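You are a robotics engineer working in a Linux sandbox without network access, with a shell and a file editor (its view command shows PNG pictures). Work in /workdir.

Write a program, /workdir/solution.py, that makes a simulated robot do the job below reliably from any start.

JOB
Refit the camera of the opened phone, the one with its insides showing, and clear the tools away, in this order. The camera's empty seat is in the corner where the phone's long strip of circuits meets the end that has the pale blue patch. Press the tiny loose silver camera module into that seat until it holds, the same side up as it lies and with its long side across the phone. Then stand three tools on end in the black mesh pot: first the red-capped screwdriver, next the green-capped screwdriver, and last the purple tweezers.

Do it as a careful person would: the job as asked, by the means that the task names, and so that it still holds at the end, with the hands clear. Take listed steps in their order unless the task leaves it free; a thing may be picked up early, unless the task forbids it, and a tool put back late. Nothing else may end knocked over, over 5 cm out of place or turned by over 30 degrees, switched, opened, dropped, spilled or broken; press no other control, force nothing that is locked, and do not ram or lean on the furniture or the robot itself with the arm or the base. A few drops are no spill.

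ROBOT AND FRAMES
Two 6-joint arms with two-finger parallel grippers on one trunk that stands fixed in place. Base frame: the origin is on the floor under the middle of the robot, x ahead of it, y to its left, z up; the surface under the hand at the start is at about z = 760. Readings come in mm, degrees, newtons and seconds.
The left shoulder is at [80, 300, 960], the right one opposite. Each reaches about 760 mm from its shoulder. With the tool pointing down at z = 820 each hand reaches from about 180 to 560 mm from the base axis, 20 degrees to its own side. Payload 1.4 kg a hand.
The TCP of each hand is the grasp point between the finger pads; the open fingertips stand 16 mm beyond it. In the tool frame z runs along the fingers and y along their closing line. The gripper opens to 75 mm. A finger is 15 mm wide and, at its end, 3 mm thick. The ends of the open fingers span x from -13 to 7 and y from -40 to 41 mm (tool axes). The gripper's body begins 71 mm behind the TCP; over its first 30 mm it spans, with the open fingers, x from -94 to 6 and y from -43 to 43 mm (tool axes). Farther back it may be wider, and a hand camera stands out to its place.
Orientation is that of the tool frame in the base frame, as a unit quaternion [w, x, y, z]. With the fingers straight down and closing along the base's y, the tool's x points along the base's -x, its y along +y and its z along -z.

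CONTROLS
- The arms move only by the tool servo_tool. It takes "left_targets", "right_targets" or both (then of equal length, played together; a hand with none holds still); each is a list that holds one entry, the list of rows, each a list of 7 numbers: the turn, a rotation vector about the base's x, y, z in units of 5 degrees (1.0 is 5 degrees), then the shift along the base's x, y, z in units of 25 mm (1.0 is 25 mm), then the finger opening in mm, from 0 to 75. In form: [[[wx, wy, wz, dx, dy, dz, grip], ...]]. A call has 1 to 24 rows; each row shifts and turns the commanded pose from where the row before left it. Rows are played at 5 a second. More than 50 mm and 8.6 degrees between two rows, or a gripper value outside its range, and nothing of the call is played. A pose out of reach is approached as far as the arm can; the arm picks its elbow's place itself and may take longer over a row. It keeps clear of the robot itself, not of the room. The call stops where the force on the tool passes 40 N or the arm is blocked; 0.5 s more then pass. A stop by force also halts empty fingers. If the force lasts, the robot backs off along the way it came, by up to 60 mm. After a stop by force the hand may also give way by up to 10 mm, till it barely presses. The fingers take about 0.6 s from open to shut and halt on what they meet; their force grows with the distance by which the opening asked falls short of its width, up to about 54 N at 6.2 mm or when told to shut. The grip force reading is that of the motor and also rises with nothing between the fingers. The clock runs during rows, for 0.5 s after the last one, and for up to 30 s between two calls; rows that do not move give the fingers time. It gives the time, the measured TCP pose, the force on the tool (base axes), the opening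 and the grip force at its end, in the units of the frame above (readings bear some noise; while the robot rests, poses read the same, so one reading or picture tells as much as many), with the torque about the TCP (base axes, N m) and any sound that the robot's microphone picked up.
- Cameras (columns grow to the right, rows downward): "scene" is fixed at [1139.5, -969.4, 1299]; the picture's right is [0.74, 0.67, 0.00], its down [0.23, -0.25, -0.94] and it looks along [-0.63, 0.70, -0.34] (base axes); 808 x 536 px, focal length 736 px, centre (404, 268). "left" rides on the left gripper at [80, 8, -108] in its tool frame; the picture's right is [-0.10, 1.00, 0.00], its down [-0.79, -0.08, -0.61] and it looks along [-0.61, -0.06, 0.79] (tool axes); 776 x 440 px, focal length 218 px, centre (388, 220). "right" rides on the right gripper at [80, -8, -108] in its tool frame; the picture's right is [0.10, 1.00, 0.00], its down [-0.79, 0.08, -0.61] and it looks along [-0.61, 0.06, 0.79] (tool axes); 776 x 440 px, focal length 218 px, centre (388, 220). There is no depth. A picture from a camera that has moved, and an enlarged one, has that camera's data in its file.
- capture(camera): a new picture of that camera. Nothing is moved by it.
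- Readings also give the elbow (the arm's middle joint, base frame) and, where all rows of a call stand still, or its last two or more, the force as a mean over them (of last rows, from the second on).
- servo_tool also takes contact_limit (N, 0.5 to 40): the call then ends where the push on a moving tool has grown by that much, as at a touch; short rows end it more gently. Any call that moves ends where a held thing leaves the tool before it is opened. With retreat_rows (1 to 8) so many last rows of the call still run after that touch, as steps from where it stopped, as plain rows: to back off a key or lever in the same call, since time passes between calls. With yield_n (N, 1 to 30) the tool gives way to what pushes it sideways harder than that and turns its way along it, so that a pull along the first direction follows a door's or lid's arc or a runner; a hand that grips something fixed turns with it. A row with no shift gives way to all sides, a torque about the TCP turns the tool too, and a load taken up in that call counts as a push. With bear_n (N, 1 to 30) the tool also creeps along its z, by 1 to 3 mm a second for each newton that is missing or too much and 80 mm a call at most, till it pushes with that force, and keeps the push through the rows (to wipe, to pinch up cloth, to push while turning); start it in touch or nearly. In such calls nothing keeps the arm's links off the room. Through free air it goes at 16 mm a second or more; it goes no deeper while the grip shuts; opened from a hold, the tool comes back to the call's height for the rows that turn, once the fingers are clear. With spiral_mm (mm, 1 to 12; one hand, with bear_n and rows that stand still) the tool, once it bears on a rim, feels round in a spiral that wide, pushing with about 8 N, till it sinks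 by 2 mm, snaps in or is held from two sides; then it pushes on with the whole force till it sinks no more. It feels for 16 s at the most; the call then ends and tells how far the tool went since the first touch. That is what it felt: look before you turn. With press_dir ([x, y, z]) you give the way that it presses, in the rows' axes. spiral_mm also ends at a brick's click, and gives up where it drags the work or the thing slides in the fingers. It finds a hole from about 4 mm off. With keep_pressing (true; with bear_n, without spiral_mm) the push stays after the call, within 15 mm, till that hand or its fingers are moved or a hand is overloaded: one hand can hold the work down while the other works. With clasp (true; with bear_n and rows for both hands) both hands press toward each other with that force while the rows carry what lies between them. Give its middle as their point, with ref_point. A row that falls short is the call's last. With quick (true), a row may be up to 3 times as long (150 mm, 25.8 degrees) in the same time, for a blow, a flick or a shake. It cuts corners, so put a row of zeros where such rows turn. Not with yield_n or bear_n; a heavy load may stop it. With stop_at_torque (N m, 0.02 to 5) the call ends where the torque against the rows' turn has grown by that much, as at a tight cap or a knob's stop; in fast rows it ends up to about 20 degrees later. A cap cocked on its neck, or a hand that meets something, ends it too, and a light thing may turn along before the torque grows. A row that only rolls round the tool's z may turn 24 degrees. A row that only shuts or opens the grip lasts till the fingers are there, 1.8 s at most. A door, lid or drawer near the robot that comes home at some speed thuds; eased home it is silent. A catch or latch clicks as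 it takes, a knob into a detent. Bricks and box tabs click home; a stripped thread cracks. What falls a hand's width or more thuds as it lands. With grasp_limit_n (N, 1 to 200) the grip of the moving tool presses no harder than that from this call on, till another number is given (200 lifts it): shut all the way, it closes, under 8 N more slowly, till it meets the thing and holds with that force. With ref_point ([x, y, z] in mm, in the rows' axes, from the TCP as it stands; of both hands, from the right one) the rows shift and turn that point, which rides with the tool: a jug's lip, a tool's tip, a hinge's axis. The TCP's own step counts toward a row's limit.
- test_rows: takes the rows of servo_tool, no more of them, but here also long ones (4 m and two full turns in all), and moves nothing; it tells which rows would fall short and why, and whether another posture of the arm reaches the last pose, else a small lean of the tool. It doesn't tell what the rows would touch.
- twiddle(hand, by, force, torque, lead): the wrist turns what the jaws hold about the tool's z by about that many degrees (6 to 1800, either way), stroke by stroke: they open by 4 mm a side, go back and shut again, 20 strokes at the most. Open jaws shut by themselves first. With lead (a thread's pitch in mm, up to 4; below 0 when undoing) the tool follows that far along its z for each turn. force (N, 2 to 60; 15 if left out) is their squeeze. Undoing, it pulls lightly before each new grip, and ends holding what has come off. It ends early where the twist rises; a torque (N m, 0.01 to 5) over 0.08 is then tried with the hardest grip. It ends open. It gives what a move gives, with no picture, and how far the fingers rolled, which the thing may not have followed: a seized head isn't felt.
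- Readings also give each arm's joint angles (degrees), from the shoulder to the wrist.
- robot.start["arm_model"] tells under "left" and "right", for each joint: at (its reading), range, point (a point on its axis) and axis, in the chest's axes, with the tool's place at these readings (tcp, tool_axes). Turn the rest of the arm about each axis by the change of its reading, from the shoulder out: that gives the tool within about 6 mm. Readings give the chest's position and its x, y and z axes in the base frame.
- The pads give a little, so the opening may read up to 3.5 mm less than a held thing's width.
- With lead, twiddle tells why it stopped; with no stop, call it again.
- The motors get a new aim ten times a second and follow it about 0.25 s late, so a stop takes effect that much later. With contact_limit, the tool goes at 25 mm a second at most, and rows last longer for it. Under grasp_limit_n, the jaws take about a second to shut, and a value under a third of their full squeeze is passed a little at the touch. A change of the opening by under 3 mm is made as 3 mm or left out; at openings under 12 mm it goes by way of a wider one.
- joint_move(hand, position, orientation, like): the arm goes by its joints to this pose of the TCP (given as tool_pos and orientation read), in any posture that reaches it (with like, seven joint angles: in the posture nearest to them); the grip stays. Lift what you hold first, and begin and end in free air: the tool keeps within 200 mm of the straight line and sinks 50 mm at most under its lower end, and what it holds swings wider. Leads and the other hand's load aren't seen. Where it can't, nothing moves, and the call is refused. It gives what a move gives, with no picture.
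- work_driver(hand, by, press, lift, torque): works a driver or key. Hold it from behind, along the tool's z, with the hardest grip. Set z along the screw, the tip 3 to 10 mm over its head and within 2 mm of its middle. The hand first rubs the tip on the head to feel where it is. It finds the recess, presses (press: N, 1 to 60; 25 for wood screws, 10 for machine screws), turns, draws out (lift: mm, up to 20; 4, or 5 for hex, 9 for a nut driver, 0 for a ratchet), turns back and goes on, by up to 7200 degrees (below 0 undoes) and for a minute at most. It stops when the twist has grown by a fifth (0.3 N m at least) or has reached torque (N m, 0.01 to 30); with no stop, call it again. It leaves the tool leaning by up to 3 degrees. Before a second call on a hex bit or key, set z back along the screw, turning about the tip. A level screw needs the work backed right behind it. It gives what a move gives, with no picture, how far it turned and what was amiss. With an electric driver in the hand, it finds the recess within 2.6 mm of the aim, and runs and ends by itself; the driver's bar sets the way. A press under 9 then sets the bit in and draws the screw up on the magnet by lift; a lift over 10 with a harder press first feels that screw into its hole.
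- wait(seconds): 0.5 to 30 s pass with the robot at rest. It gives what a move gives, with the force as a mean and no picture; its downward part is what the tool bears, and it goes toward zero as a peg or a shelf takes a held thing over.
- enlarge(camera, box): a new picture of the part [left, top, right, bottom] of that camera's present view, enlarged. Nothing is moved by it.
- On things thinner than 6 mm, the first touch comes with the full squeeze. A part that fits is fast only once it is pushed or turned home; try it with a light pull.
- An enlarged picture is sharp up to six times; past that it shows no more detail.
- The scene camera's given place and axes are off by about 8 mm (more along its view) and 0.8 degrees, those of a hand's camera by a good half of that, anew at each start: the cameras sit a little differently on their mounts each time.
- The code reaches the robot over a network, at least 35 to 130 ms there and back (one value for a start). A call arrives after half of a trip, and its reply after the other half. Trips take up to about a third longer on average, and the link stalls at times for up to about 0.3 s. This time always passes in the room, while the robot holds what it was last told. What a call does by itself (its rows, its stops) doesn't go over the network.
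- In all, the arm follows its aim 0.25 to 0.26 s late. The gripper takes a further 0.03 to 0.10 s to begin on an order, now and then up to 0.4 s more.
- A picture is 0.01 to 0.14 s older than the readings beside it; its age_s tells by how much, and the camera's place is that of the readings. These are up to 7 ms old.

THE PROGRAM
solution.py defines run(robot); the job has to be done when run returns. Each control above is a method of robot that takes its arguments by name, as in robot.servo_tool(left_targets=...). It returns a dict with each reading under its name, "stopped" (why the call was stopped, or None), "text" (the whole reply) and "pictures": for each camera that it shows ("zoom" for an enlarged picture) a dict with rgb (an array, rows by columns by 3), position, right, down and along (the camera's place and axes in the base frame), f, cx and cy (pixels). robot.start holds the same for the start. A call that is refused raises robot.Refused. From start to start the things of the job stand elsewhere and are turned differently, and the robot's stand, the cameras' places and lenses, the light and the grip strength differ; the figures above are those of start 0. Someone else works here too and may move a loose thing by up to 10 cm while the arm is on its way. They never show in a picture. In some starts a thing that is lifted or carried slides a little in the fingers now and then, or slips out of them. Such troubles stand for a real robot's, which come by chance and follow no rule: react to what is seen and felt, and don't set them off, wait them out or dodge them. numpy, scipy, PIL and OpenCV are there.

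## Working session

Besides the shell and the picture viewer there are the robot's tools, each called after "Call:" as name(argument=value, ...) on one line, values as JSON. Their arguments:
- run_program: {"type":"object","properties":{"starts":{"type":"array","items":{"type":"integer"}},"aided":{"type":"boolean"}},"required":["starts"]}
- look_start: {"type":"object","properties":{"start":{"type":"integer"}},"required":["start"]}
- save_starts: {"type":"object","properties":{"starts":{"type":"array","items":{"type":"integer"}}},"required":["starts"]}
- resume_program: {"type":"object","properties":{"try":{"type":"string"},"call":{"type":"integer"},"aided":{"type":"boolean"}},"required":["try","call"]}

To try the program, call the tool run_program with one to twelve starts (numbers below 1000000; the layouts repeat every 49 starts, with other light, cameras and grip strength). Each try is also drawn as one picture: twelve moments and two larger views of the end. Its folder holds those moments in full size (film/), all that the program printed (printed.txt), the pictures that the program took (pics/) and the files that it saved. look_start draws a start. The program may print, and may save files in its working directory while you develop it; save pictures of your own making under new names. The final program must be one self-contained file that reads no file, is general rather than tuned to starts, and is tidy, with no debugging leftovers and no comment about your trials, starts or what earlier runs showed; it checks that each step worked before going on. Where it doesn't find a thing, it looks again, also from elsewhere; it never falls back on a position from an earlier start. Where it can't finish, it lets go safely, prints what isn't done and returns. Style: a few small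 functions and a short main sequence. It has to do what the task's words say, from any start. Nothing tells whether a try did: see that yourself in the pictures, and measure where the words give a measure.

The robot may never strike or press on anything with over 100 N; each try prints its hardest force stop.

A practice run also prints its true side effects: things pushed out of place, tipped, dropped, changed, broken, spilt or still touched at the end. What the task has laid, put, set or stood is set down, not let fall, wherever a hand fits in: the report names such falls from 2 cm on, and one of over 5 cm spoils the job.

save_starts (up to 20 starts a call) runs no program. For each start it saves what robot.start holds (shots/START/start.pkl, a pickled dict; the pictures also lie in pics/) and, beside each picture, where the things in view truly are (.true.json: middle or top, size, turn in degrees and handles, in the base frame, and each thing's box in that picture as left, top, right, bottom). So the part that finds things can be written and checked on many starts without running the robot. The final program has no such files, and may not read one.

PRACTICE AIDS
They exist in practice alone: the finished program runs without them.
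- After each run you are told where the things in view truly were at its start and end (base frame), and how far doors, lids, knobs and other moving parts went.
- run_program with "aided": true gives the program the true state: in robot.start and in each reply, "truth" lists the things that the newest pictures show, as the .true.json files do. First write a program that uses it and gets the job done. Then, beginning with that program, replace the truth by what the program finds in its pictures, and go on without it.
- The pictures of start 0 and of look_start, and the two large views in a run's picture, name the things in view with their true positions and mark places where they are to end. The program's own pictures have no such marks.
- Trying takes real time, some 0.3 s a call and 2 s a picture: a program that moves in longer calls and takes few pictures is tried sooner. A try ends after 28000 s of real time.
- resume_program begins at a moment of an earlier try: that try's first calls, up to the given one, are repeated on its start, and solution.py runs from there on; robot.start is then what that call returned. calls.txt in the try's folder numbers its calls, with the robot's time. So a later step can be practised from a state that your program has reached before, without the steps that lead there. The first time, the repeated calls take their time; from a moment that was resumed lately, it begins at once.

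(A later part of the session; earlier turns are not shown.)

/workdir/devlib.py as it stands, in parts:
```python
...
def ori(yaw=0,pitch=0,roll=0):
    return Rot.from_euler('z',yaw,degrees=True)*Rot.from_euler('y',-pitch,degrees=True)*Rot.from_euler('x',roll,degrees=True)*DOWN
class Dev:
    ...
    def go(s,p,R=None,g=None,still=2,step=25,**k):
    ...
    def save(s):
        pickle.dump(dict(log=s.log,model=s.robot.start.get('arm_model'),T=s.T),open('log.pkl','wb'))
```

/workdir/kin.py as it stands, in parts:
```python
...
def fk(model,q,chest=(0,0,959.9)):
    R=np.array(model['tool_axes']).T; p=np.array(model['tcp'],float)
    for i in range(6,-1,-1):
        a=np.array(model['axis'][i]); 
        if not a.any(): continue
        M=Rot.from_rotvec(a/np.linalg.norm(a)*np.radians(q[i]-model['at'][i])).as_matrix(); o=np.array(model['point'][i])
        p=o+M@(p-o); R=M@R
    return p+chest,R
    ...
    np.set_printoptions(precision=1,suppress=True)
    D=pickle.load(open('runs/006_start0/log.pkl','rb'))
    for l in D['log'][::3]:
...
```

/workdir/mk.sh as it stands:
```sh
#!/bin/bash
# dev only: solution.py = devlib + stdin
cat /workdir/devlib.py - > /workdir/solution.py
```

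```bash
cd /workdir
cat > ba.py <<'E'
import pickle,sys,cv2,numpy as np
from scipy.spatial.transform import Rotation as Rot
from scipy.optimize import least_squares
from scipy.sparse import lil_matrix
np.set_printoptions(precision=2,suppress=True,linewidth=200)
def camR(p): return np.array([p['right'],p['down'],p['along']]).T
def K(p): return np.array([[p['f'],0,p['cx']-.5],[0,p['f'],p['cy']-.5],[0,0,1]])
run=sys.argv[1]
D=pickle.load(open(run+'/log.pkl','rb')); L=[l for l in D['log'] if l['cam']=='right' and not l['tag']]
st=np.array([l['pic']['rgb'] for l in L]).astype(np.float32).mean(3)
mask=(cv2.GaussianBlur(np.percentile(st,92,axis=0),(0,0),1)>85).astype(np.uint8); mask=cv2.erode(mask,np.ones((7,7)))
cv2.imwrite('tmp/mask.png',mask*255)
sift=cv2.SIFT_create(contrastThreshold=0.02); F=[]
S=1.2; G=np.array([[1/S,0,200],[0,1/S,-750],[0,0,1.]])
for l in L:
    p=l['pic']; R=camR(p); H=K(p)@R.T@np.array([[1,0,-p['position'][0]],[0,1,-p['position'][1]],[0,0,764-p['position'][2]]])@G
    sz=(int(650*S),int(900*S))
    im=cv2.warpPerspective(cv2.cvtColor(p['rgb'],cv2.COLOR_RGB2GRAY),H,sz,flags=cv2.WARP_INVERSE_MAP|cv2.INTER_CUBIC)
    m=cv2.warpPerspective(mask,H,sz,flags=cv2.WARP_INVERSE_MAP|cv2.INTER_NEAREST)
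    yy,xx=np.mgrid[:sz[1],:sz[0]]; m[(H[2,0]*xx+H[2,1]*yy+H[2,2])<20]=0
    k,d=sift.detectAndCompute(im,cv2.erode(m,np.ones((9,9))))
    P=np.array([a.pt for a in k]).reshape(-1,2); 
    F.append((P,d,cv2.perspectiveTransform(P[None],H)[0] if len(P) else P))
bf=cv2.BFMatcher(); M=[]
for i in range(len(L)):
    for j in range(i):
        if len(F[i][0])<10 or len(F[j][0])<10: continue
        m=[(a.queryIdx,a.trainIdx) for a,b in bf.knnMatch(F[i][1],F[j][1],k=2) if a.distance<.75*b.distance]
        m=np.array([x for x in m if np.linalg.norm(F[i][0][x[0]]-F[j][0][x[1]])<90]).reshape(-1,2)
        if len(m)<15: continue
        H,inl=cv2.findHomography(F[i][0][m[:,0]],F[j][0][m[:,1]],cv2.RANSAC,3)
        if H is None or inl.sum()<15: continue
        M+=[(i,a,j,b) for a,b in m[inl[:,0]>0]]
par={}
def find(a):
    while par.setdefault(a,a)!=a: a=par[a]
    return a
for i,a,j,b in M: par[find((i,a))]=find((j,b))
tr={}
for k in list(par): tr.setdefault(find(k),[]).append(k)
tr=[t for t in tr.values() if len(t)>=4 and len({a for a,b in t})==len(t)]
ci=np.array([a for t in tr for a,b in t]); pi=np.array([n for n,t in enumerate(tr) for _ in t]); uv=np.array([F[a][2][b] for t in tr for a,b in t])
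X0=np.array([[*(np.mean([F[a][0][b] for a,b in t],0)/S+[200,-750]),764] for t in tr])
print(len(tr),len(uv),np.bincount(ci,minlength=len(L)))
R0=np.array([camR(l['pic']) for l in L]); C0=np.array([l['pic']['position'] for l in L]); n=len(L); f=L[0]['pic']['f']
def res(x):
    c=x[:6*n].reshape(n,6); X=x[6*n:].reshape(-1,3)
    R=Rot.from_rotvec(c[:,:3],degrees=True).as_matrix()@R0
    v=np.einsum('nji,nj->ni',R[ci],X[pi]-(C0+c[:,3:])[ci])
    return np.r_[(v[:,:2]/v[:,2:]*f+[387.5,219.5]-uv).ravel(),c.ravel()/50,(X[:,2]-764)/30]
x=np.r_[np.zeros(6*n),X0.ravel()]
A=lil_matrix((2*len(uv)+6*n+len(tr),len(x)),dtype=int)
for k in range(2):
    for j in range(6): A[np.arange(len(uv))*2+k,ci*6+j]=1
    for j in range(3): A[np.arange(len(uv))*2+k,6*n+pi*3+j]=1
A[2*len(uv)+np.arange(6*n),np.arange(6*n)]=1; A[2*len(uv)+6*n+np.arange(len(tr)),6*n+3*np.arange(len(tr))+2]=1
for fs in [5,.5]:
    x=least_squares(res,x,jac_sparsity=A,loss='soft_l1',f_scale=fs,x_scale='jac',max_nfev=60).x
r=res(x)[:2*len(uv)]; print('median',np.median(np.abs(r)))
c=x[:6*n].reshape(n,6)
pickle.dump(dict(L=[dict(l,pic={k:v for k,v in l['pic'].items() if k!='rgb'}) for l in L],c=c,X=x[6*n:].reshape(-1,3),ci=ci,pi=pi,uv=uv,model=D['model'],T=D['T']),open(run+'/ba.pkl','wb'))
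if len(sys.argv)>2:
  for l,a,m in zip(L,c,np.bincount(ci,minlength=n)): print(np.delete(l['r']['right_joint angles'],2),a,m)
E
time python3 ba.py runs/007_start0 v; python3 ba.py runs/007_start3; python3 ba.py runs/007_start11
```

```text
1407 11147 [430 144 292 210 192 383 196 182 288 247 280 315 383 451 337 392 343 358 352 196 250 280 201 346 201 347 464 235 167 156 303 149 466 332 347 184 232  18   0 498]
median 0.11846482631301569
[ 0.2 26.7 93.4 59.8 90.3 -0.2] [ 0.92  0.71  0.1   2.4   1.61 -7.23] 430
[ 27.9   3.9 132.3   4.1 116.8  86.7] [ -0.96   1.16   0.41   2.8  -12.72  -7.6 ] 144
[ 15.9   1.4 130.   14.6  97.7 -21. ] [-0.66  1.08  0.42  2.54  0.69 -4.41] 292
[ -9.9   9.3 117.1   7.8  64.5  -7.5] [-0.52  0.33  0.31 -4.19  2.44 -7.21] 210
[ -2.8  -1.  134.7  -1.2  87.   -1.8] [-0.56  0.87  0.19 -1.22  1.88 -4.31] 192
[ 25.4  -9.9 118.6  52.5 109.4  26.2] [-0.24  1.42  0.1  11.09 -0.89 -8.56] 383
[  9.9   1.4 131.2   7.3  89.   64.4] [-0.58  0.52  0.58  1.19 -6.54 -6.87] 196
[  7.4  13.8 109.5  59.9  75.7  82.5] [ 0.89 -0.13  0.14  5.75 -6.94 -8.19] 182
[-14.1   8.8 123.   22.8  74.8  54.4] [ 0.36  0.09  0.44 -0.94  0.98 -5.59] 288
[-16.6  -9.1 126.2  30.3  62.3 -18.5] [-0.1   0.1   0.35  3.52  6.71 -7.39] 247
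[ 8.5 44.7 51.1 77.7 79.8 74.6] [  0.63   0.38   0.01  -0.64 -13.02 -12.81] 280
[ 29.1   7.5 113.6  52.  102.2  29.4] [ 0.05  1.35 -0.03 11.27 -4.57 -6.49] 315
[  1.8   9.3 113.9  50.7  93.8  28.3] [ 0.78  0.7   0.27  5.78  0.9  -5.69] 383
[  9.8  10.5 100.6  50.7  78.7  10.1] [ 0.04  0.51  0.11  5.24 -3.67 -9.87] 451
[  7.7 -20.1 129.2  41.4 108.4   6.9] [ 0.02  1.26  0.43  8.25  5.42 -8.07] 337
[ 11.8   4.5 112.9  35.6  82.  -16. ] [-0.45  0.67  0.13  3.37 -1.75 -7.76] 392
[  9.6  27.7  89.   62.2  98.7 -27.5] [ 0.67  1.07  0.13  1.52  2.21 -9.26] 343
[  3.7 -11.7 122.   33.   80.9  22.1] [-0.41  0.51  0.51  5.67 -0.83 -9.93] 358
[ 11.6  -2.8 110.9  62.   81.  -58.2] [  0.02   0.41   0.02   5.09   3.82 -11.3 ] 352
[  4.7  21.3 101.6  17.5 107.9  50.4] [-0.18  1.29  0.67 -7.54 -4.99 -7.25] 196
[  3.6 -20.3 144.   16.2  96.8  28.2] [-0.3   0.95  0.49  5.57  1.04 -4.85] 250
[  5.   24.8  87.6  51.8  74.  -54.2] [-0.09  0.45  0.02 -3.25 -0.8  -9.1 ] 280
[ 14.7  38.8  66.6  48.  101.4  13.9] [-0.25  1.43  0.21 -2.87 -9.   -9.02] 201
[  5.3  -2.7 107.1  67.4  81.1  -5.7] [  0.4    0.46   0.32   9.68   3.08 -11.68] 346
[  9.7   6.8 123.3  37.9  71.9  79.9] [ 0.38 -0.07  0.01  6.56 -8.91 -7.55] 201
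[12.4 28.  76.6 61.1 82.2 12.8] [  0.14   0.67   0.09   2.72  -6.86 -10.8 ] 347
[  6.5  31.7  74.8  76.3 100.5   6.8] [  1.03   0.93   0.06   3.34   0.88 -10.61] 464
[ 13.   17.7  92.2  37.   93.7 -31.2] [ -0.7    1.17   0.1   -1.66  -2.66 -10.81] 235
[ -4.4  13.2 121.1  -1.2  85.3   2.6] [-0.57  1.    0.37 -4.99  1.43 -4.09] 167
[ -6.4   9.2 118.2  23.   84.2 -73.7] [-0.17  0.74  0.31 -3.79  8.86 -7.69] 156
[ -7.5 -12.7 132.7  37.4  88.8  -7.4] [ 0.39  0.61  0.49  7.33  7.27 -6.06] 303
[ 15.9  18.4 101.1  17.7  83.6 -63.8] [ -1.2    0.68  -0.18  -5.69  -5.76 -10.17] 149
[-4.4 18.5 91.3 64.3 98.7 -5. ] [ 1.07  0.93  0.29  3.03  5.36 -9.92] 466
[ 33.8   0.1 113.6  55.3 119.4  35.1] [-0.35  1.75 -0.13 11.29 -2.93 -7.91] 332
[ 10.4  20.1 103.6  63.  100.3  -6.4] [ 0.93  0.8  -0.04  6.8   2.45 -8.34] 347
[ 20.   34.5  72.7  76.1  75.  -60.4] [  0.2    0.33  -0.2    1.56  -4.96 -10.7 ] 184
[  8.9  16.6 121.1  -2.8  91.1 -71.1] [-0.94  0.94  0.27 -6.12  1.73 -6.5 ] 232
[  0.1   0.4 137.3 -26.9  89.9  -0.3] [-1.26  1.31  0.16 -3.91 -0.08 -5.29] 18
[ -5.1   9.4 143.9 -58.2  75.3  -1.4] [0. 0. 0. 0. 0. 0.] 0
[-0.5 24.7 85.2 69.8 89.7 -0.2] [ 0.97  0.63 -0.05  3.46  1.1  -9.83] 498
963 7652 [333 156 187  85 156 242 229 193 137 207 180 187 241 270 233 255 177 265 196  70 193 165  98 218 173 242 350 221 114  79 197 128 353 215 285 163  79  38   0 342]
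median 0.13888199547788815
1369 9426 [331 106 312 108 217 302 150 238 259 277 114 242 290 415 299 334 304 355 236 145 158 228  96 356 206 318 354 221 176 194 264 143 357 266 287 175 173  31   0 389]
median 0.12168510998075988
real	0m50.415s
user	1m30.260s
sys	0m1.366s
```

```bash
cd /workdir; cat > fit.py <<'E'
import pickle,sys,numpy as np
from kin import *
from scipy.optimize import least_squares
np.set_printoptions(precision=2,suppress=True,linewidth=200)
def camR(p): return np.array([p['right'],p['down'],p['along']]).T
def axes(model,q,chest=(0,0,959.9)):
    out=[]; R=np.eye(3); t=np.zeros(3)
    for i in range(7):
        a=np.array(model['axis'][i])
        if not a.any(): continue
        a=a/np.linalg.norm(a); o=np.array(model['point'][i])
        out.append((R@a,R@o+t+chest))
        M=Rot.from_rotvec(a*np.radians(q[i]-model['at'][i])).as_matrix()
        t=t+R@(o-M@o); R=R@M
    return out
for run in sys.argv[1:]:
    B=pickle.load(open(run+'/ba.pkl','rb')); L=B['L']; m=B['model']['right']; cnt=np.bincount(B['ci'],minlength=len(L))
    rows={k:[] for k in ['gauge','scale','off','mount','grav','dir','gsign']}; y=[]; qp=None
    for l,c,n in zip(L,B['c'],cnt):
        q=np.array(l['r']['right_joint angles']); dq=np.zeros(6) if qp is None else np.sign(np.delete(q-qp,2)); qp=q
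        if n<60: continue
        C=l['pic']['position']; p,R=fk(m,q); ax=axes(m,q)
        tw=lambda a,o: np.r_[a*3,np.radians(np.cross(a,C-o))]
        J=np.array([tw(a,o) for a,o in ax]).T
        masses=[(1.4,(ax[1][1]+ax[2][1])/2,1),(1.0,(ax[2][1]+ax[3][1])/2,2),(.45,ax[3][1],2),(.4,ax[4][1],3),(1.0,p+R@[-44,0,-110],5)]
        tau=np.array([sum(np.cross((c_-o)/1000,[0,0,-9.81*k])@a for k,c_,j in masses if j>=i) for i,(a,o) in enumerate(ax)])
        rows['gauge'].append(np.c_[np.array([tw(a,np.array([450,-250,760])) for a in np.eye(3)]).T,np.r_[np.zeros((3,3)),np.eye(3)]])
        rows['scale'].append(np.r_[0,0,0,(C-[450,-250,760])/100][:,None])
        rows['off'].append(J[:,1:]); rows['grav'].append((J*tau)[:,1:5]); rows['dir'].append(J*dq); rows['gsign'].append((J*np.tanh(tau/.03))[:,3:5])
        rows['mount'].append(np.c_[np.array([tw(a,C) for a in R.T]).T,np.r_[np.zeros((3,3)),R]])
        y.append(np.r_[c[:3]*3,c[3:]])
    y=np.concatenate(y); print(run)
    for use in [['gauge','scale'],['gauge','scale','mount'],['gauge','scale','off','mount'],['gauge','scale','off','mount','grav'],['gauge','scale','off','mount','grav','dir'],['gauge','scale','off','mount','grav','dir','gsign']]:
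        A=np.hstack([np.vstack(rows[k]) for k in use]); x=np.linalg.solve(A.T@A+.01*np.eye(A.shape[1]),A.T@y)
        r=(A@x-y).reshape(-1,6); print(use[-1],'rms deg',r[:,:3].std(0)/3,'mm',r[:,3:].std(0))
        if 'off' in use and use[-1]!='gsign' or use[-1]=='gsign':
            i=0
            for k in use: n=rows[k][0].shape[1]; print('  ',k,x[i:i+n],end=''); i+=n
            print()
E
python3 fit.py runs/007_start0 runs/007_start3 runs/007_start11
```

```text
runs/007_start0
scale rms deg [0.61 0.43 0.22] mm [1.85 2.29 0.92]
mount rms deg [0.24 0.25 0.26] mm [0.65 0.69 0.69]
mount rms deg [0.13 0.19 0.16] mm [0.37 0.57 0.37]
   gauge [-0.17 -0.3  -1.58 -0.73 -5.05 10.1 ]   scale [-6.28]   off [ 0.77  0.66 -0.56 -0.85 -1.38]   mount [-0.2   0.26 -0.26  1.99  0.72 -4.25]
grav rms deg [0.06 0.08 0.16] mm [0.3  0.53 0.19]
   gauge [-0.13 -0.7  -1.61  1.58 -4.95 11.97]   scale [-6.3]   off [ 0.46  1.03 -0.51 -0.93 -0.88]   mount [-0.14  0.26 -0.79  2.01 -0.45 -3.38]   grav [ 0.04 -0.06  0.47  1.39]
dir rms deg [0.05 0.06 0.04] mm [0.19 0.19 0.18]
   gauge [-0.15 -0.7  -1.55  0.9  -5.03 12.27]   scale [-6.03]   off [ 0.73  0.56 -0.62 -0.91 -0.9 ]   mount [-0.15  0.26 -0.7   1.66 -0.28 -3.05]   grav [0.03 0.01 0.4  1.14]   dir [-0.14 -0.02 -0.01 -0.01 -0.05 -0.03]
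gsign rms deg [0.04 0.05 0.04] mm [0.17 0.19 0.16]
   gauge [-0.15 -0.68 -1.55  0.84 -5.03 12.19]   scale [-6.03]   off [ 0.72  0.62 -0.77 -0.91 -0.91]   mount [-0.15  0.26 -0.7   1.67 -0.27 -3.08]   grav [0.03 0.   0.36 0.54]   dir [-0.14 -0.02 -0.01 -0.01 -0.05 -0.03]   gsign [0.14 0.07]
runs/007_start3
scale rms deg [1.1  0.72 0.93] mm [ 3.99  3.23 10.04]
mount rms deg [1.32 1.03 0.63] mm [2.79 1.92 7.56]
mount rms deg [0.66 0.61 0.53] mm [1.95 2.51 5.74]
   gauge [  4.22   7.25   0.23 -40.04  -3.31  -0.13]   scale [-49.86]   off [-1.03  0.05  4.88 -2.51  3.84]   mount [-1.05  0.62 -0.1  -3.44 -6.32  2.07]
grav rms deg [0.67 0.6  0.52] mm [2.13 2.07 5.41]
   gauge [  4.22   6.8    0.24 -39.69  -3.94   4.57]   scale [-50.37]   off [ 0.7   4.68  4.56 -2.65  2.65]   mount [-1.01  0.47  1.11 -1.99 -3.49  2.78]   grav [-0.11 -0.83  0.92  3.58]
dir rms deg [0.7  0.6  0.51] mm [2.12 2.2  5.18]
   gauge [  4.28   6.48   0.22 -38.96  -4.13   6.81]   scale [-50.64]   off [ 1.44  4.5   4.58 -2.74  2.11]   mount [-0.93  0.46  1.62 -1.54 -2.07  3.09]   grav [-0.17 -0.84  1.28  3.99]   dir [0.03 0.37 0.15 0.22 0.04 0.11]
gsign rms deg [0.71 0.58 0.51] mm [2.12 2.19 5.16]
   gauge [  4.27   6.55   0.23 -39.15  -4.15   6.55]   scale [-50.62]   off [ 1.4   4.62  4.22 -2.75  2.03]   mount [-0.93  0.46  1.7  -1.52 -1.89  3.02]   grav [-0.17 -0.85  1.2   2.37]   dir [0.04 0.37 0.15 0.22 0.03 0.12]   gsign [0.35 0.2 ]
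runs/007_start11
scale rms deg [0.38 0.27 0.18] mm [1.44 1.39 1.8 ]
mount rms deg [0.27 0.2  0.19] mm [0.65 0.79 1.56]
mount rms deg [0.14 0.18 0.16] mm [0.36 0.7  0.37]
   gauge [ 0.31 -0.81 -0.82 -6.25 -1.95  3.77]   scale [-2.52]   off [ 0.24  0.24 -1.55  0.   -0.17]   mount [-0.   -0.17 -0.91  0.83  0.59 -1.35]
grav rms deg [0.07 0.07 0.15] mm [0.31 0.64 0.26]
   gauge [ 0.35 -1.21 -0.85 -3.86 -1.81  5.45]   scale [-2.53]   off [-0.14  0.59 -1.47 -0.08  0.3 ]   mount [ 0.06 -0.17 -1.4   0.82 -0.51 -0.52]   grav [ 0.05 -0.06  0.45  1.33]
dir rms deg [0.05 0.05 0.04] mm [0.2  0.22 0.21]
   gauge [ 0.33 -1.2  -0.79 -4.66 -1.89  5.81]   scale [-2.24]   off [ 0.15  0.06 -1.61 -0.05  0.18]   mount [ 0.05 -0.17 -1.23  0.46 -0.14 -0.15]   grav [0.04 0.02 0.37 1.02]   dir [-0.16 -0.03 -0.01 -0.02 -0.06 -0.04]
gsign rms deg [0.05 0.05 0.04] mm [0.18 0.22 0.2 ]
   gauge [ 0.33 -1.19 -0.79 -4.69 -1.89  5.8 ]   scale [-2.23]   off [ 0.14  0.09 -1.72 -0.05  0.21]   mount [ 0.05 -0.17 -1.25  0.46 -0.2  -0.17]   grav [0.04 0.02 0.34 0.71]   dir [-0.15 -0.03 -0.01 -0.02 -0.06 -0.04]   gsign [0.11 0.04]
```

```bash
cd /workdir
python3 - <<'E'
import pickle,numpy as np
from kin import *
np.set_printoptions(precision=4,suppress=True,linewidth=200)
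for run in ['007_start0','007_start3','007_start11']:
    D=pickle.load(open(f'runs/{run}/log.pkl','rb')); L=[l for l in D['log'] if l['cam']=='right'][1:]
    M=[];A=[]
    for l in L:
        q=l['r']['right_orientation']; R=Rot.from_quat([*q[1:],q[0]]).as_matrix(); p=l['pic']
        M.append(R.T@(p['position']-l['r']['right_tool_pos'])); A.append(R.T@np.array([p['right'],p['down'],p['along']]).T)
    print(np.median(M,0),np.std(M,0)); print(np.mean(A,0).T, np.std(A,0).max(), Rot.from_matrix(np.mean(A,0)).as_euler('ZYX',degrees=True))
from PIL import Image
W=Image.new('RGB',(776*2,440*3))
for j,run in enumerate(['007_start0','007_start3']):
    D=pickle.load(open(f'runs/{run}/log.pkl','rb')); L=[l for l in D['log'] if l['tag']]
    for k,i in enumerate([1,5,8]): W.paste(Image.fromarray(L[i]['pic']['rgb']),(j*776,k*440))
W.save('tmp/a.png')
E
```

```text
[  80.1286   -8.6855 -108.2133] [0.5815 0.4227 0.2523]
[[ 0.0981  0.9952  0.0011]
 [-0.787   0.0783 -0.612 ]
 [-0.6091  0.0591  0.7909]] 0.001005192819268871 [ 84.3723  -0.0652 -37.7332]
[  79.4658   -7.1888 -107.6872] [0.4808 0.322  0.2805]
[[ 0.0976  0.9952  0.0002]
 [-0.7873  0.0773 -0.6117]
 [-0.6088  0.0595  0.7911]] 0.0007958048238193726 [ 84.401  -0.014 -37.71 ]
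[  78.9886   -8.3976 -107.5611] [0.5275 0.5766 0.3928]
[[ 0.0971  0.9953  0.0007]
 [-0.7875  0.0773 -0.6114]
 [-0.6086  0.0588  0.7913]] 0.001287610456163257 [ 84.4287  -0.0421 -37.6907]
```

View /workdir/tmp/a.png

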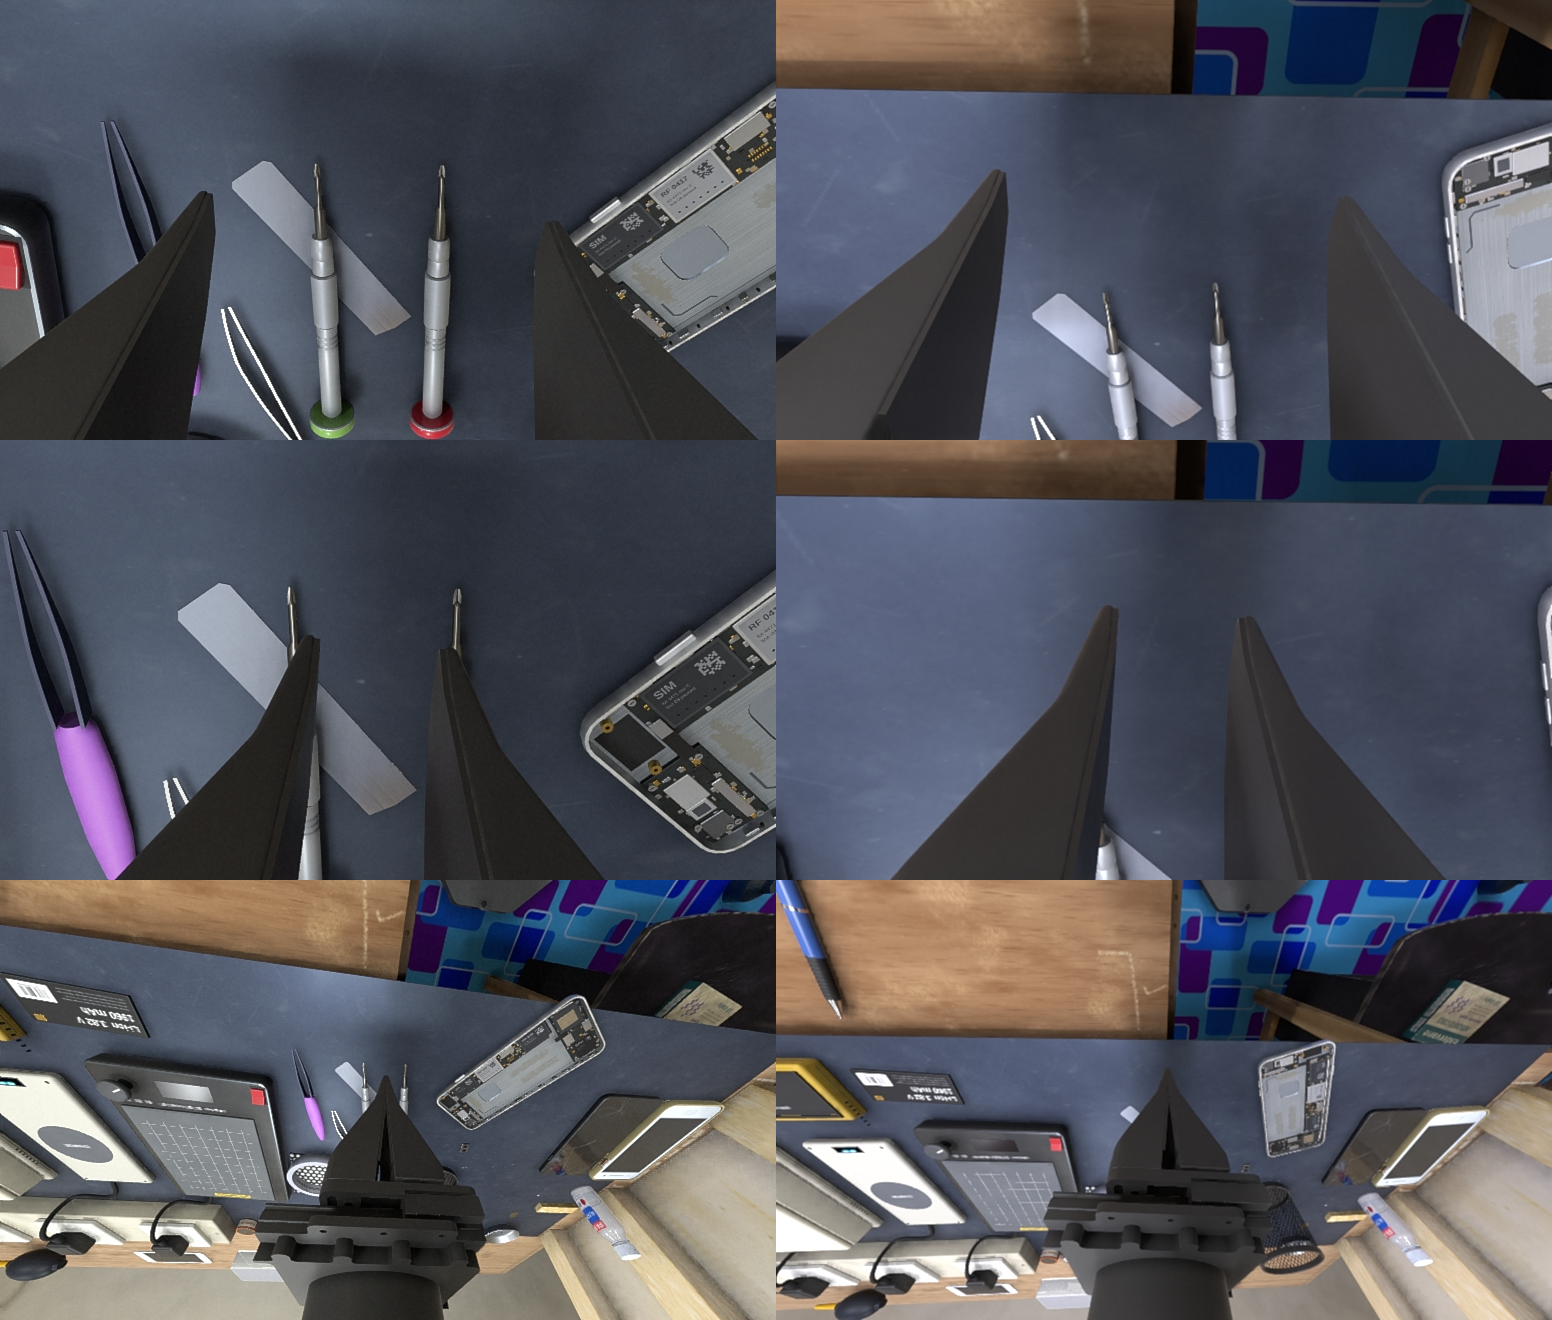

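```bash
cd /workdir; python3 - <<'E'
import pickle,numpy as np
from kin import *
np.set_printoptions(precision=2,suppress=True,linewidth=200)
for run in ['007_start0','007_start3','007_start11']:
    D=pickle.load(open(f'runs/{run}/log.pkl','rb')); L=[l for l in D['log'] if l['cam']=='right'][1:]
    A=[];y=[];E=[]
    for l in L:
        q=l['r']['right_orientation']; R=Rot.from_quat([*q[1:],q[0]]).as_matrix(); p=l['pic']
        Rc=np.array([p['right'],p['down'],p['along']]).T@Rot.from_euler('ZYX',[84.4,-.04,-37.71],degrees=True).as_matrix().T
        A.append(np.c_[Rc,np.eye(3)]); y.append(p['position']-l['r']['right_tool_pos'])
        E.append(fk(D['model']['right'],l['r']['right_joint angles'])[0]-l['r']['right_tool_pos'])
    A=np.vstack(A);y=np.concatenate(y); x=np.linalg.lstsq(A,y,rcond=None)[0]
    print(x,(A@x-y).reshape(-1,3).std(0),np.std(E,0))
E
```

```text
[  79.76   -7.66 -107.96   -0.4    -1.23    0.06] [0.16 0.17 0.15] [0.2  0.24 0.22]
[  79.84   -7.77 -107.68    0.32    0.74    0.2 ] [0.15 0.14 0.15] [0.19 0.22 0.17]
[  79.83   -7.74 -107.73    0.91   -0.86    0.1 ] [0.17 0.13 0.17] [0.2  0.23 0.28]
```

```bash
cd /workdir; python3 - <<'E'
import pickle,numpy as np,cv2
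from kin import *
D=pickle.load(open('runs/006_start0/log.pkl','rb')); l=D['log'][22]
q=l['r']['right_orientation']; R=Rot.from_quat([*q[1:],q[0]]).as_matrix(); t=np.array(l['r']['right_tool_pos']); p=l['pic']
Rc=np.array([p['right'],p['down'],p['along']]); print(R.T@(p['position']-t))
s=5
xx,zz=np.meshgrid(np.arange(-120,110,1/s),np.arange(-130,30,1/s))
P=np.stack([xx,0*xx+np.sign((R.T@(p['position']-t))[1])*10,zz],-1)@R.T+t
v=(P-p['position'])@Rc.T; u=(v[...,:2]/v[...,2:]*p['f']+[p['cx'],p['cy']]).astype(np.float32)
im=cv2.remap(p['rgb'],u[...,0],u[...,1],cv2.INTER_LINEAR); im=np.clip(im*1.8,0,255).astype(np.uint8)
for x in range(-120,110,10):
    cv2.line(im,((x+120)*s,0),((x+120)*s,999),(255,255,0) if x==0 else (0,140,0),1); cv2.putText(im,str(x),((x+120)*s,10),0,.35,(255,255,255))
for z in range(-130,30,10):
    cv2.line(im,(0,(z+130)*s),(1200,(z+130)*s),(255,255,0) if z==0 else (0,140,0),1); cv2.putText(im,str(z),(0,(z+130)*s),0,.35,(255,255,255))
cv2.imwrite('tmp/a.png',im[...,::-1])
E
```

```text
[-297.49306105 1087.69800576 -248.93528658]
```

View /workdir/tmp/a.png

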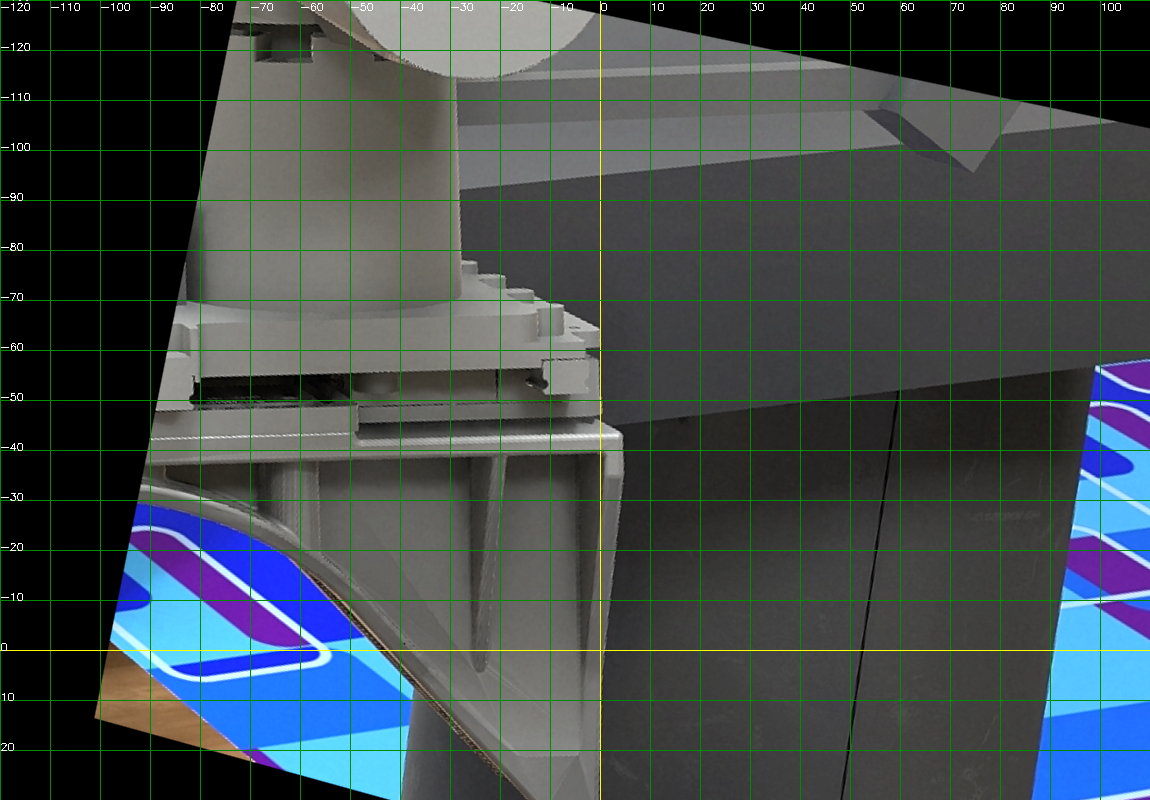

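```bash
cd /workdir
./mk.sh <<'E'
def run(robot):
    import sys; sys.stdout=open('out.txt','w')
    d=Dev(robot)
    def sv(rows,**k):
        d.r=robot.servo_tool(right_targets=[[[0.,0.,0.,*[float(v)/25 for v in x],float(d.g)] for x in rows]],**k); return np.array(d.r['right_tool_pos'])
    d.go([370,-290,830],ori(0),20)
    for name,v,n in [('vertical',[0,0,-20],4),('vertical slow',[0,0,-20],12),('diag',[10,10,-20],4),('diag slow',[10,10,-20],12),('short',[0,0,-12],4)]:
        v=np.array(v); out=[]
        for k in range(6):
            sv([-v/2]*2); out.append(sv([v/n]*n)-d.p)
        print(name,np.mean(out,0),np.std(out,0))
    print('steps in the diagonal approach')
    v=np.array([10,10,-20]); 
    for e in np.array([[0,0,0],[1,0,0],[1,0,0],[0,1,0],[0,1,0],[-1,-1,0],[-1,-1,0],[0,0,1],[0,0,-1]]):
        sv([-v/2+e/2]*2); print(e,sv([v/6]*6)-d.p)
    print('ramps')
    for ax in range(3):
      for sg in [1,-1]:
        e=np.eye(3)[ax]*.5*sg; p0=np.array(d.r['right_tool_pos']); out=[]
        for k in range(20): out.append(sv([e])-p0)
        print(np.array(out).T.round(1))
    print('dither')
    for k in range(5):
        sv([[8*np.cos(k*2),8*np.sin(k*2),6]]); sv([[-8*np.cos(k*2),-8*np.sin(k*2),-6]])
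        amp=np.array([0,8,-7,6,-5,4.5,-4,3.5,-3,2.5,-2,1.5,-1,0]); 
        print(sv([a*np.array([.5,.5,1]) for a in np.diff(amp)])-d.p)
    print('touch')
    sv([[0,0,-20]]*2)
    for lim in [3,3,6,6,10]:
        p=sv([[0,0,-2]]*15,contact_limit=lim); print(lim,p,d.r['stopped'],d.r['right_wrist_force']); 
        print('   ',sv([[0,0,0]]*3),d.r['right_wrist_force'],d.r['right_mean force'])
        for k in range(4): print('   up2',sv([[0,0,2]]),d.r['right_wrist_force'])
        sv([[0,0,8]])
    for b in [2,5,10,20]:
        p=sv([[0,0,0]]*10,bear_n=b); print('bear',b,p,d.r['stopped'],d.r['right_wrist_force'],d.r['right_mean force'],d.r['clock'])
    print(d.r['text'])
    sv([[0,0,20]]*2); sys.stdout.flush()
E
```

```text
(no output)
```

Call:
run_program(starts=[3])

```text
start 3: the program ran to its end; ended at 282 s after 255 calls; force stops 0; side effects: none; picture: runs/008_start3/film.png
truly, at the start (base frame, mm): opened phone middle [477.0, -140.0, 763.0], turned 21.0 degrees; red-capped screwdriver middle [528.0, -267.0, 766.0], turned 87.0 degrees; pen pot middle [666.0, -122.0, 809.0], turned 70.0 degrees; green-capped screwdriver middle [532.0, -310.0, 766.0], turned 87.0 degrees; purple tweezers middle [653.0, -313.0, 766.0], turned 39.0 degrees; steel pry card middle [513.0, -310.0, 760.0], turned -138.0 degrees; heating plate switch middle [513.0, -418.0, 780.0], turned to -11.0 degrees (shut -11.0, open 11.0); opened phone side key middle [426.0, -119.0, 764.0], slid to -0.0 (shut 0.0, open 1.0); green swivel cap middle [593.0, -302.0, 770.0], turned to -2.9 degrees (shut 0.0, open 360.0); red swivel cap middle [589.0, -259.0, 770.0], turned to -2.9 degrees (shut 0.0, open 360.0); steel tweezers leg middle [598.0, -329.0,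 763.0], turned to -0.0 degrees (shut 0.0, open 1.0); steel tweezers middle [593.0, -325.0, 763.0], turned -154.0 degrees; camera module middle [590.0, -170.0, 761.0], turned -82.0 degrees; purple tweezers leg middle [649.0, -313.0, 766.0], turned to -0.0 degrees (shut 0.0, open 1.0); heating plate dial middle [514.0, -541.0, 788.0], turned to 0.0 degrees (shut 0.0, open 240.0); used phone battery middle [450.0, -555.0, 762.0], turned -94.0 degrees
truly, at the end (base frame, mm): opened phone middle [477.0, -140.0, 763.0], turned 21.0 degrees; red-capped screwdriver middle [528.0, -267.0, 766.0], turned 87.0 degrees; pen pot middle [666.0, -122.0, 809.0], turned 70.0 degrees; green-capped screwdriver middle [532.0, -310.0, 766.0], turned 87.0 degrees; purple tweezers middle [653.0, -313.0, 766.0], turned 39.0 degrees; steel pry card middle [513.0, -310.0, 760.0], turned -138.0 degrees; opened phone side key middle [426.0, -119.0, 764.0], slid to -0.0 (shut 0.0, open 1.0); heating plate switch middle [513.0, -418.0, 780.0], turned to -11.0 degrees (shut -11.0, open 11.0); red swivel cap middle [589.0, -259.0, 770.0], turned to -2.9 degrees (shut 0.0, open 360.0); green swivel cap middle [593.0, -302.0, 770.0], turned to -2.9 degrees (shut 0.0, open 360.0); steel tweezers leg middle [598.0, -329.0, 763.0], turned to -0.0 degrees (shut 0.0, open 1.0); steel tweezers middle [593.0, -325.0, 763.0], turned -154.0 degrees; camera module middle [590.0, -170.0, 761.0], turned -82.0 degrees; used phone battery middle [450.0, -555.0, 762.0], turned -94.0 degrees; purple tweezers leg middle [649.0, -313.0, 766.0], turned to -0.0 degrees (shut 0.0, open 1.0); pen middle [320.0, -570.0, 743.0], turned -20.0 degrees
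truly, parts that move: heating plate switch turns from -11 (shut) to 11 (open) degrees: -11 at the start, -11 to -11 on the way, -11 at the end; opened phone side key slides from 0 (shut) to 1 (open) mm: -0 at the start, -0 to -0 on the way, -0 at the end; green swivel cap turns from 0 (shut) to 360 (open) degrees: -2.9 at the start, -2.9 to -2.9 on the way, -2.9 at the end; red swivel cap turns from 0 (shut) to 360 (open) degrees: -2.9 at the start, -2.9 to -2.9 on the way, -2.9 at the end; steel tweezers leg turns from 0 (shut) to 1 (open) degrees: -0 at the start, -0 to -0 on the way, -0 at the end; purple tweezers leg turns from 0 (shut) to 1 (open) degrees: -0 at the start, -0 to -0 on the way, -0 at the end; heating plate dial turns from 0 (shut) to 240 (open) degrees: 0 at the start, 0 to 0 on the way, 0 at the end
```

```bash
cd /workdir; cat $(ls -d runs/* | tail -1)/out.txt | grep -v "^left\|^chest"
```

```text
cmd [ 370. -290.  830.] got [369.5, -291.9, 827.9] rot err [-0.23  0.46  0.34] [3.9, -0.3, -0.2] None 19.6 [1.4, 26.6, 0.0, 107.7, 46.2, 90.2, 1.1]
vertical [ 2.5  -1.27  4.37] [0.32 0.31 0.31]
vertical slow [ 1.98 -1.02  2.78] [0.27 0.28 0.41]
diag [-3.28 -1.9  -0.57] [0.19 0.22 0.35]
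diag slow [-3.93 -3.07 -1.95] [0.62 0.92 0.47]
short [-0.22 -3.62 -1.02] [0.49 0.28 0.25]
steps in the diagonal approach
[0 0 0] [-5.2 -4.  -2.8]
[1 0 0] [-3.9 -4.  -2.9]
[1 0 0] [-1.9 -3.8 -1.9]
[0 1 0] [-2.6 -2.3 -2. ]
[0 1 0] [-2.8 -1.2 -1.9]
[-1 -1  0] [-2.9 -1.5 -1.9]
[-1 -1  0] [-3.5 -2.8 -1.3]
[0 0 1] [-3.6 -2.1 -0.5]
[ 0  0 -1] [-4.1 -2.4 -1. ]
ramps
[[ 0.   1.2  1.2  2.4  2.5  4.6  4.5  6.3  6.4  7.1  7.1  8.2  9.2  9.3 10.4 10.5 10.5 12.2 12.2 12.8]
 [ 0.   0.   0.1  0.1  0.1  0.2  0.1  0.2  0.2  0.2  0.2  0.2  0.2  0.2  0.2  0.2  0.2  0.3  0.4  0.2]
 [ 0.  -0.3 -0.3 -0.7 -0.7 -0.2 -0.7 -0.1 -0.1 -0.7 -0.7 -0.4 -1.1 -1.1 -0.8 -0.8 -0.8 -0.2 -0.2 -0.8]]
[[ 0.  -0.1  0.   0.   0.1  0.  -1.  -1.2 -3.3 -3.5 -4.2 -5.  -6.4 -7.5 -7.6 -7.6 -8.8 -8.8 -9.4 -9.4]
 [ 0.   0.5  0.5  0.3  0.2  0.2  0.2  0.5  0.3  0.4  0.5  0.5  0.3  0.2  0.2  0.2  0.4  0.5  0.4  0.4]
 [ 0.   0.1  0.1  0.2  0.3  0.2 -0.5 -0.4 -1.5 -1.6 -1.9 -2.1 -3.1 -3.6 -3.6 -3.6 -4.  -3.7 -3.  -3.1]]
[[ 0.   0.   0.   0.1  0.1  0.1 -0.1 -0.9 -1.1 -1.1 -1.5 -1.5 -1.5 -1.  -1.2 -1.3 -1.2 -1.2 -1.  -1.3]
 [ 0.   0.8  0.8  1.5  1.5  2.   2.4  3.7  3.7  4.3  4.9  5.4  5.4  5.9  6.6  7.8  7.8  7.8  8.4  9.4]
 [ 0.  -0.4 -0.4 -0.1 -0.1 -0.2 -0.3 -0.7 -0.8 -0.7 -0.6 -0.7 -0.7 -0.7 -0.4 -0.5 -0.6 -0.6 -0.5 -0.5]]
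[[ 0.5  0.4  0.3  0.3  0.3  0.5  0.3  0.3  0.3  0.6  0.8  0.7  0.4  0.5  0.5  0.7  0.7  0.7  0.4  0.3]
 [-0.2 -0.1 -0.8 -0.8 -1.1 -1.2 -1.5 -1.5 -1.8 -2.5 -3.  -2.9 -3.7 -4.5 -4.8 -5.9 -5.9 -5.9 -6.9 -6.9]
 [-0.1 -0.1  0.   0.   0.  -0.1  0.   0.   0.   0.2 -0.2  0.  -0.1 -0.1  0.  -0.1 -0.1 -0.1  0.1  0.2]]
[[ 0.3  0.3  0.1  0.1 -0.5 -0.5 -0.5 -0.4 -0.8 -1.4 -1.6 -1.5 -1.5 -2.4 -2.3 -1.9 -1.6 -1.6 -2.2 -2.1]
 [-0.8 -0.7 -0.8 -0.8 -0.7 -0.7 -0.6 -0.6 -0.7 -1.  -0.8 -0.8 -0.8 -0.7 -0.8 -1.  -0.9 -0.9 -0.9 -0.9]
 [ 0.   0.   0.2  0.2  0.9  0.9  1.6  1.6  2.1  2.1  3.4  3.4  3.4  4.2  4.1  4.9  5.7  5.7  6.4  6.4]]
[[ 0.   0.1  0.2  0.3  0.3  0.4  0.4  0.8  0.8  1.8  1.8  2.7  2.6  2.6  3.1  3.1  3.1  4.1  4.1  4.6]
 [ 0.   0.   0.4  0.2  0.2 -0.1 -0.1 -0.1 -0.1  0.5  0.3 -0.3 -0.3 -0.3 -0.1 -0.2 -0.2  0.2  0.2 -0.4]
 [ 0.1  0.1  0.2  0.1  0.1 -0.2 -0.1 -0.3 -0.2 -0.4 -0.4 -0.5 -0.5 -0.5 -1.  -1.1 -1.1 -1.5 -1.5 -2.1]]
dither
[-0.8 -0.5 -3.1]
[ 0.2  0.1 -1.6]
[ 0.7  0.8 -1.5]
[-0.3  0.5 -3.6]
[ 0.8  1.4 -2.9]
touch
3 [ 371.6 -288.6  789.4] stopped in row 2 (right hand): the force on the tool changed by as much as was asked; the commanded pose now lies on the row's line, as far along as the tool got [-1.9, -0.3, 0.1]
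    [ 371.6 -288.7  789.4] [1.8, 0.0, -0.7] [1.24, 0.02, -0.57]
   up2 [ 370.3 -288.5  789.5] [-2.3, 0.6, -0.4]
   up2 [ 368.3 -289.2  790.2] [-2.1, -0.1, -0.8]
   up2 [ 366.7 -288.7  791.3] [0.6, -0.4, -2.6]
   up2 [ 367.7 -288.9  793.6] [-1.1, -0.5, -1.7]
3 [ 371.7 -288.7  799.3] stopped in row 7 (right hand): the force on the tool changed by as much as was asked; the commanded pose now lies on the row's line, as far along as the tool got [0.9, -0.1, 0.6]
    [ 371.7 -288.6  799.4] [1.3, -0.9, 0.7] [1.0, -0.06, 0.15]
   up2 [ 371.2 -288.7  800. ] [0.8, -0.4, -0.8]
   up2 [ 370.1 -288.5  800.2] [0.3, -0.2, -1.0]
   up2 [ 368.3 -288.7  800.8] [0.8, -0.7, -2.0]
   up2 [ 368.  -288.7  802. ] [-1.3, 0.2, -1.7]
6 [ 373.6 -288.3  789. ] None [-1.0, 0.7, 0.9]
    [ 373.6 -288.3  789. ] [-0.2, 0.7, 1.0] [-0.36, -0.07, 1.73]
   up2 [ 373.3 -288.6  789.1] [1.1, -0.5, 0.6]
   up2 [ 372.6 -288.7  789.4] [-0.8, 0.8, -0.5]
   up2 [ 371.4 -288.5  790. ] [1.9, 0.4, -1.7]
   up2 [ 370.3 -288.8  790.2] [0.6, -0.2, -1.6]
6 [ 373.9 -288.7  775.1] None [0.2, -0.3, 1.7]
    [ 373.8 -288.7  775.1] [-1.0, 1.3, 2.0] [0.09, 0.12, 1.42]
   up2 [ 373.6 -288.8  775.3] [0.0, 0.6, 0.8]
   up2 [ 372.6 -288.7  775.6] [0.1, 1.3, 0.7]
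   up2 [ 371.1 -288.6  776.3] [1.6, 0.3, -0.8]
   up2 [ 370.1 -288.7  776.7] [0.2, -0.4, -2.0]
10 [ 374.4 -288.5  761.8] None [0.2, 0.2, 1.3]
    [ 374.3 -288.5  761.8] [-0.5, -0.1, 2.1] [-0.09, 0.07, 1.74]
   up2 [ 374.2 -288.2  762. ] [0.9, 0.4, 0.3]
   up2 [ 373.9 -288.4  762.2] [2.4, 0.2, -0.3]
   up2 [ 372.9 -288.6  762.3] [1.3, -0.4, -1.8]
   up2 [ 371.9 -288.5  762.8] [2.5, 0.1, -2.0]
bear 2 [ 374.2 -288.2  759.5] None [-0.6, 0.1, 1.7] [-0.66, -0.16, 1.56] 273.8
bear 5 [ 374.1 -288.3  754.9] None [-2.4, -0.8, 8.4] [-1.55, -0.04, 6.6] 276.3
bear 10 [ 374.1 -288.2  754.5] None [-4.4, -0.1, 12.2] [-3.66, -0.58, 11.91] 278.9
bear 20 [ 374.  -288.1  752.8] None [-5.3, -0.9, 21.8] [-5.64, -0.75, 19.79] 281.5
clock: 281.5
right_tool_pos: [374.0, -288.1, 752.8]
right_orientation: [0.003, -0.003, 1.0, 0.002]
right_wrist_force: [-5.3, -0.9, 21.8]
right_mean force: [-5.64, -0.75, 19.79]
right_torque: [0.27, -0.41, 0.01]
right_gripper_width: 19.6
right_gripper_force: 0.1
right_joint angles: [1.9, 36.8, 0.0, 111.8, 31.1, 89.8, 1.5]
right_elbow: [238.1, -293.9, 1171.2]
right joints allow a turn about the tool's z of: [120.0, -120.0]
```

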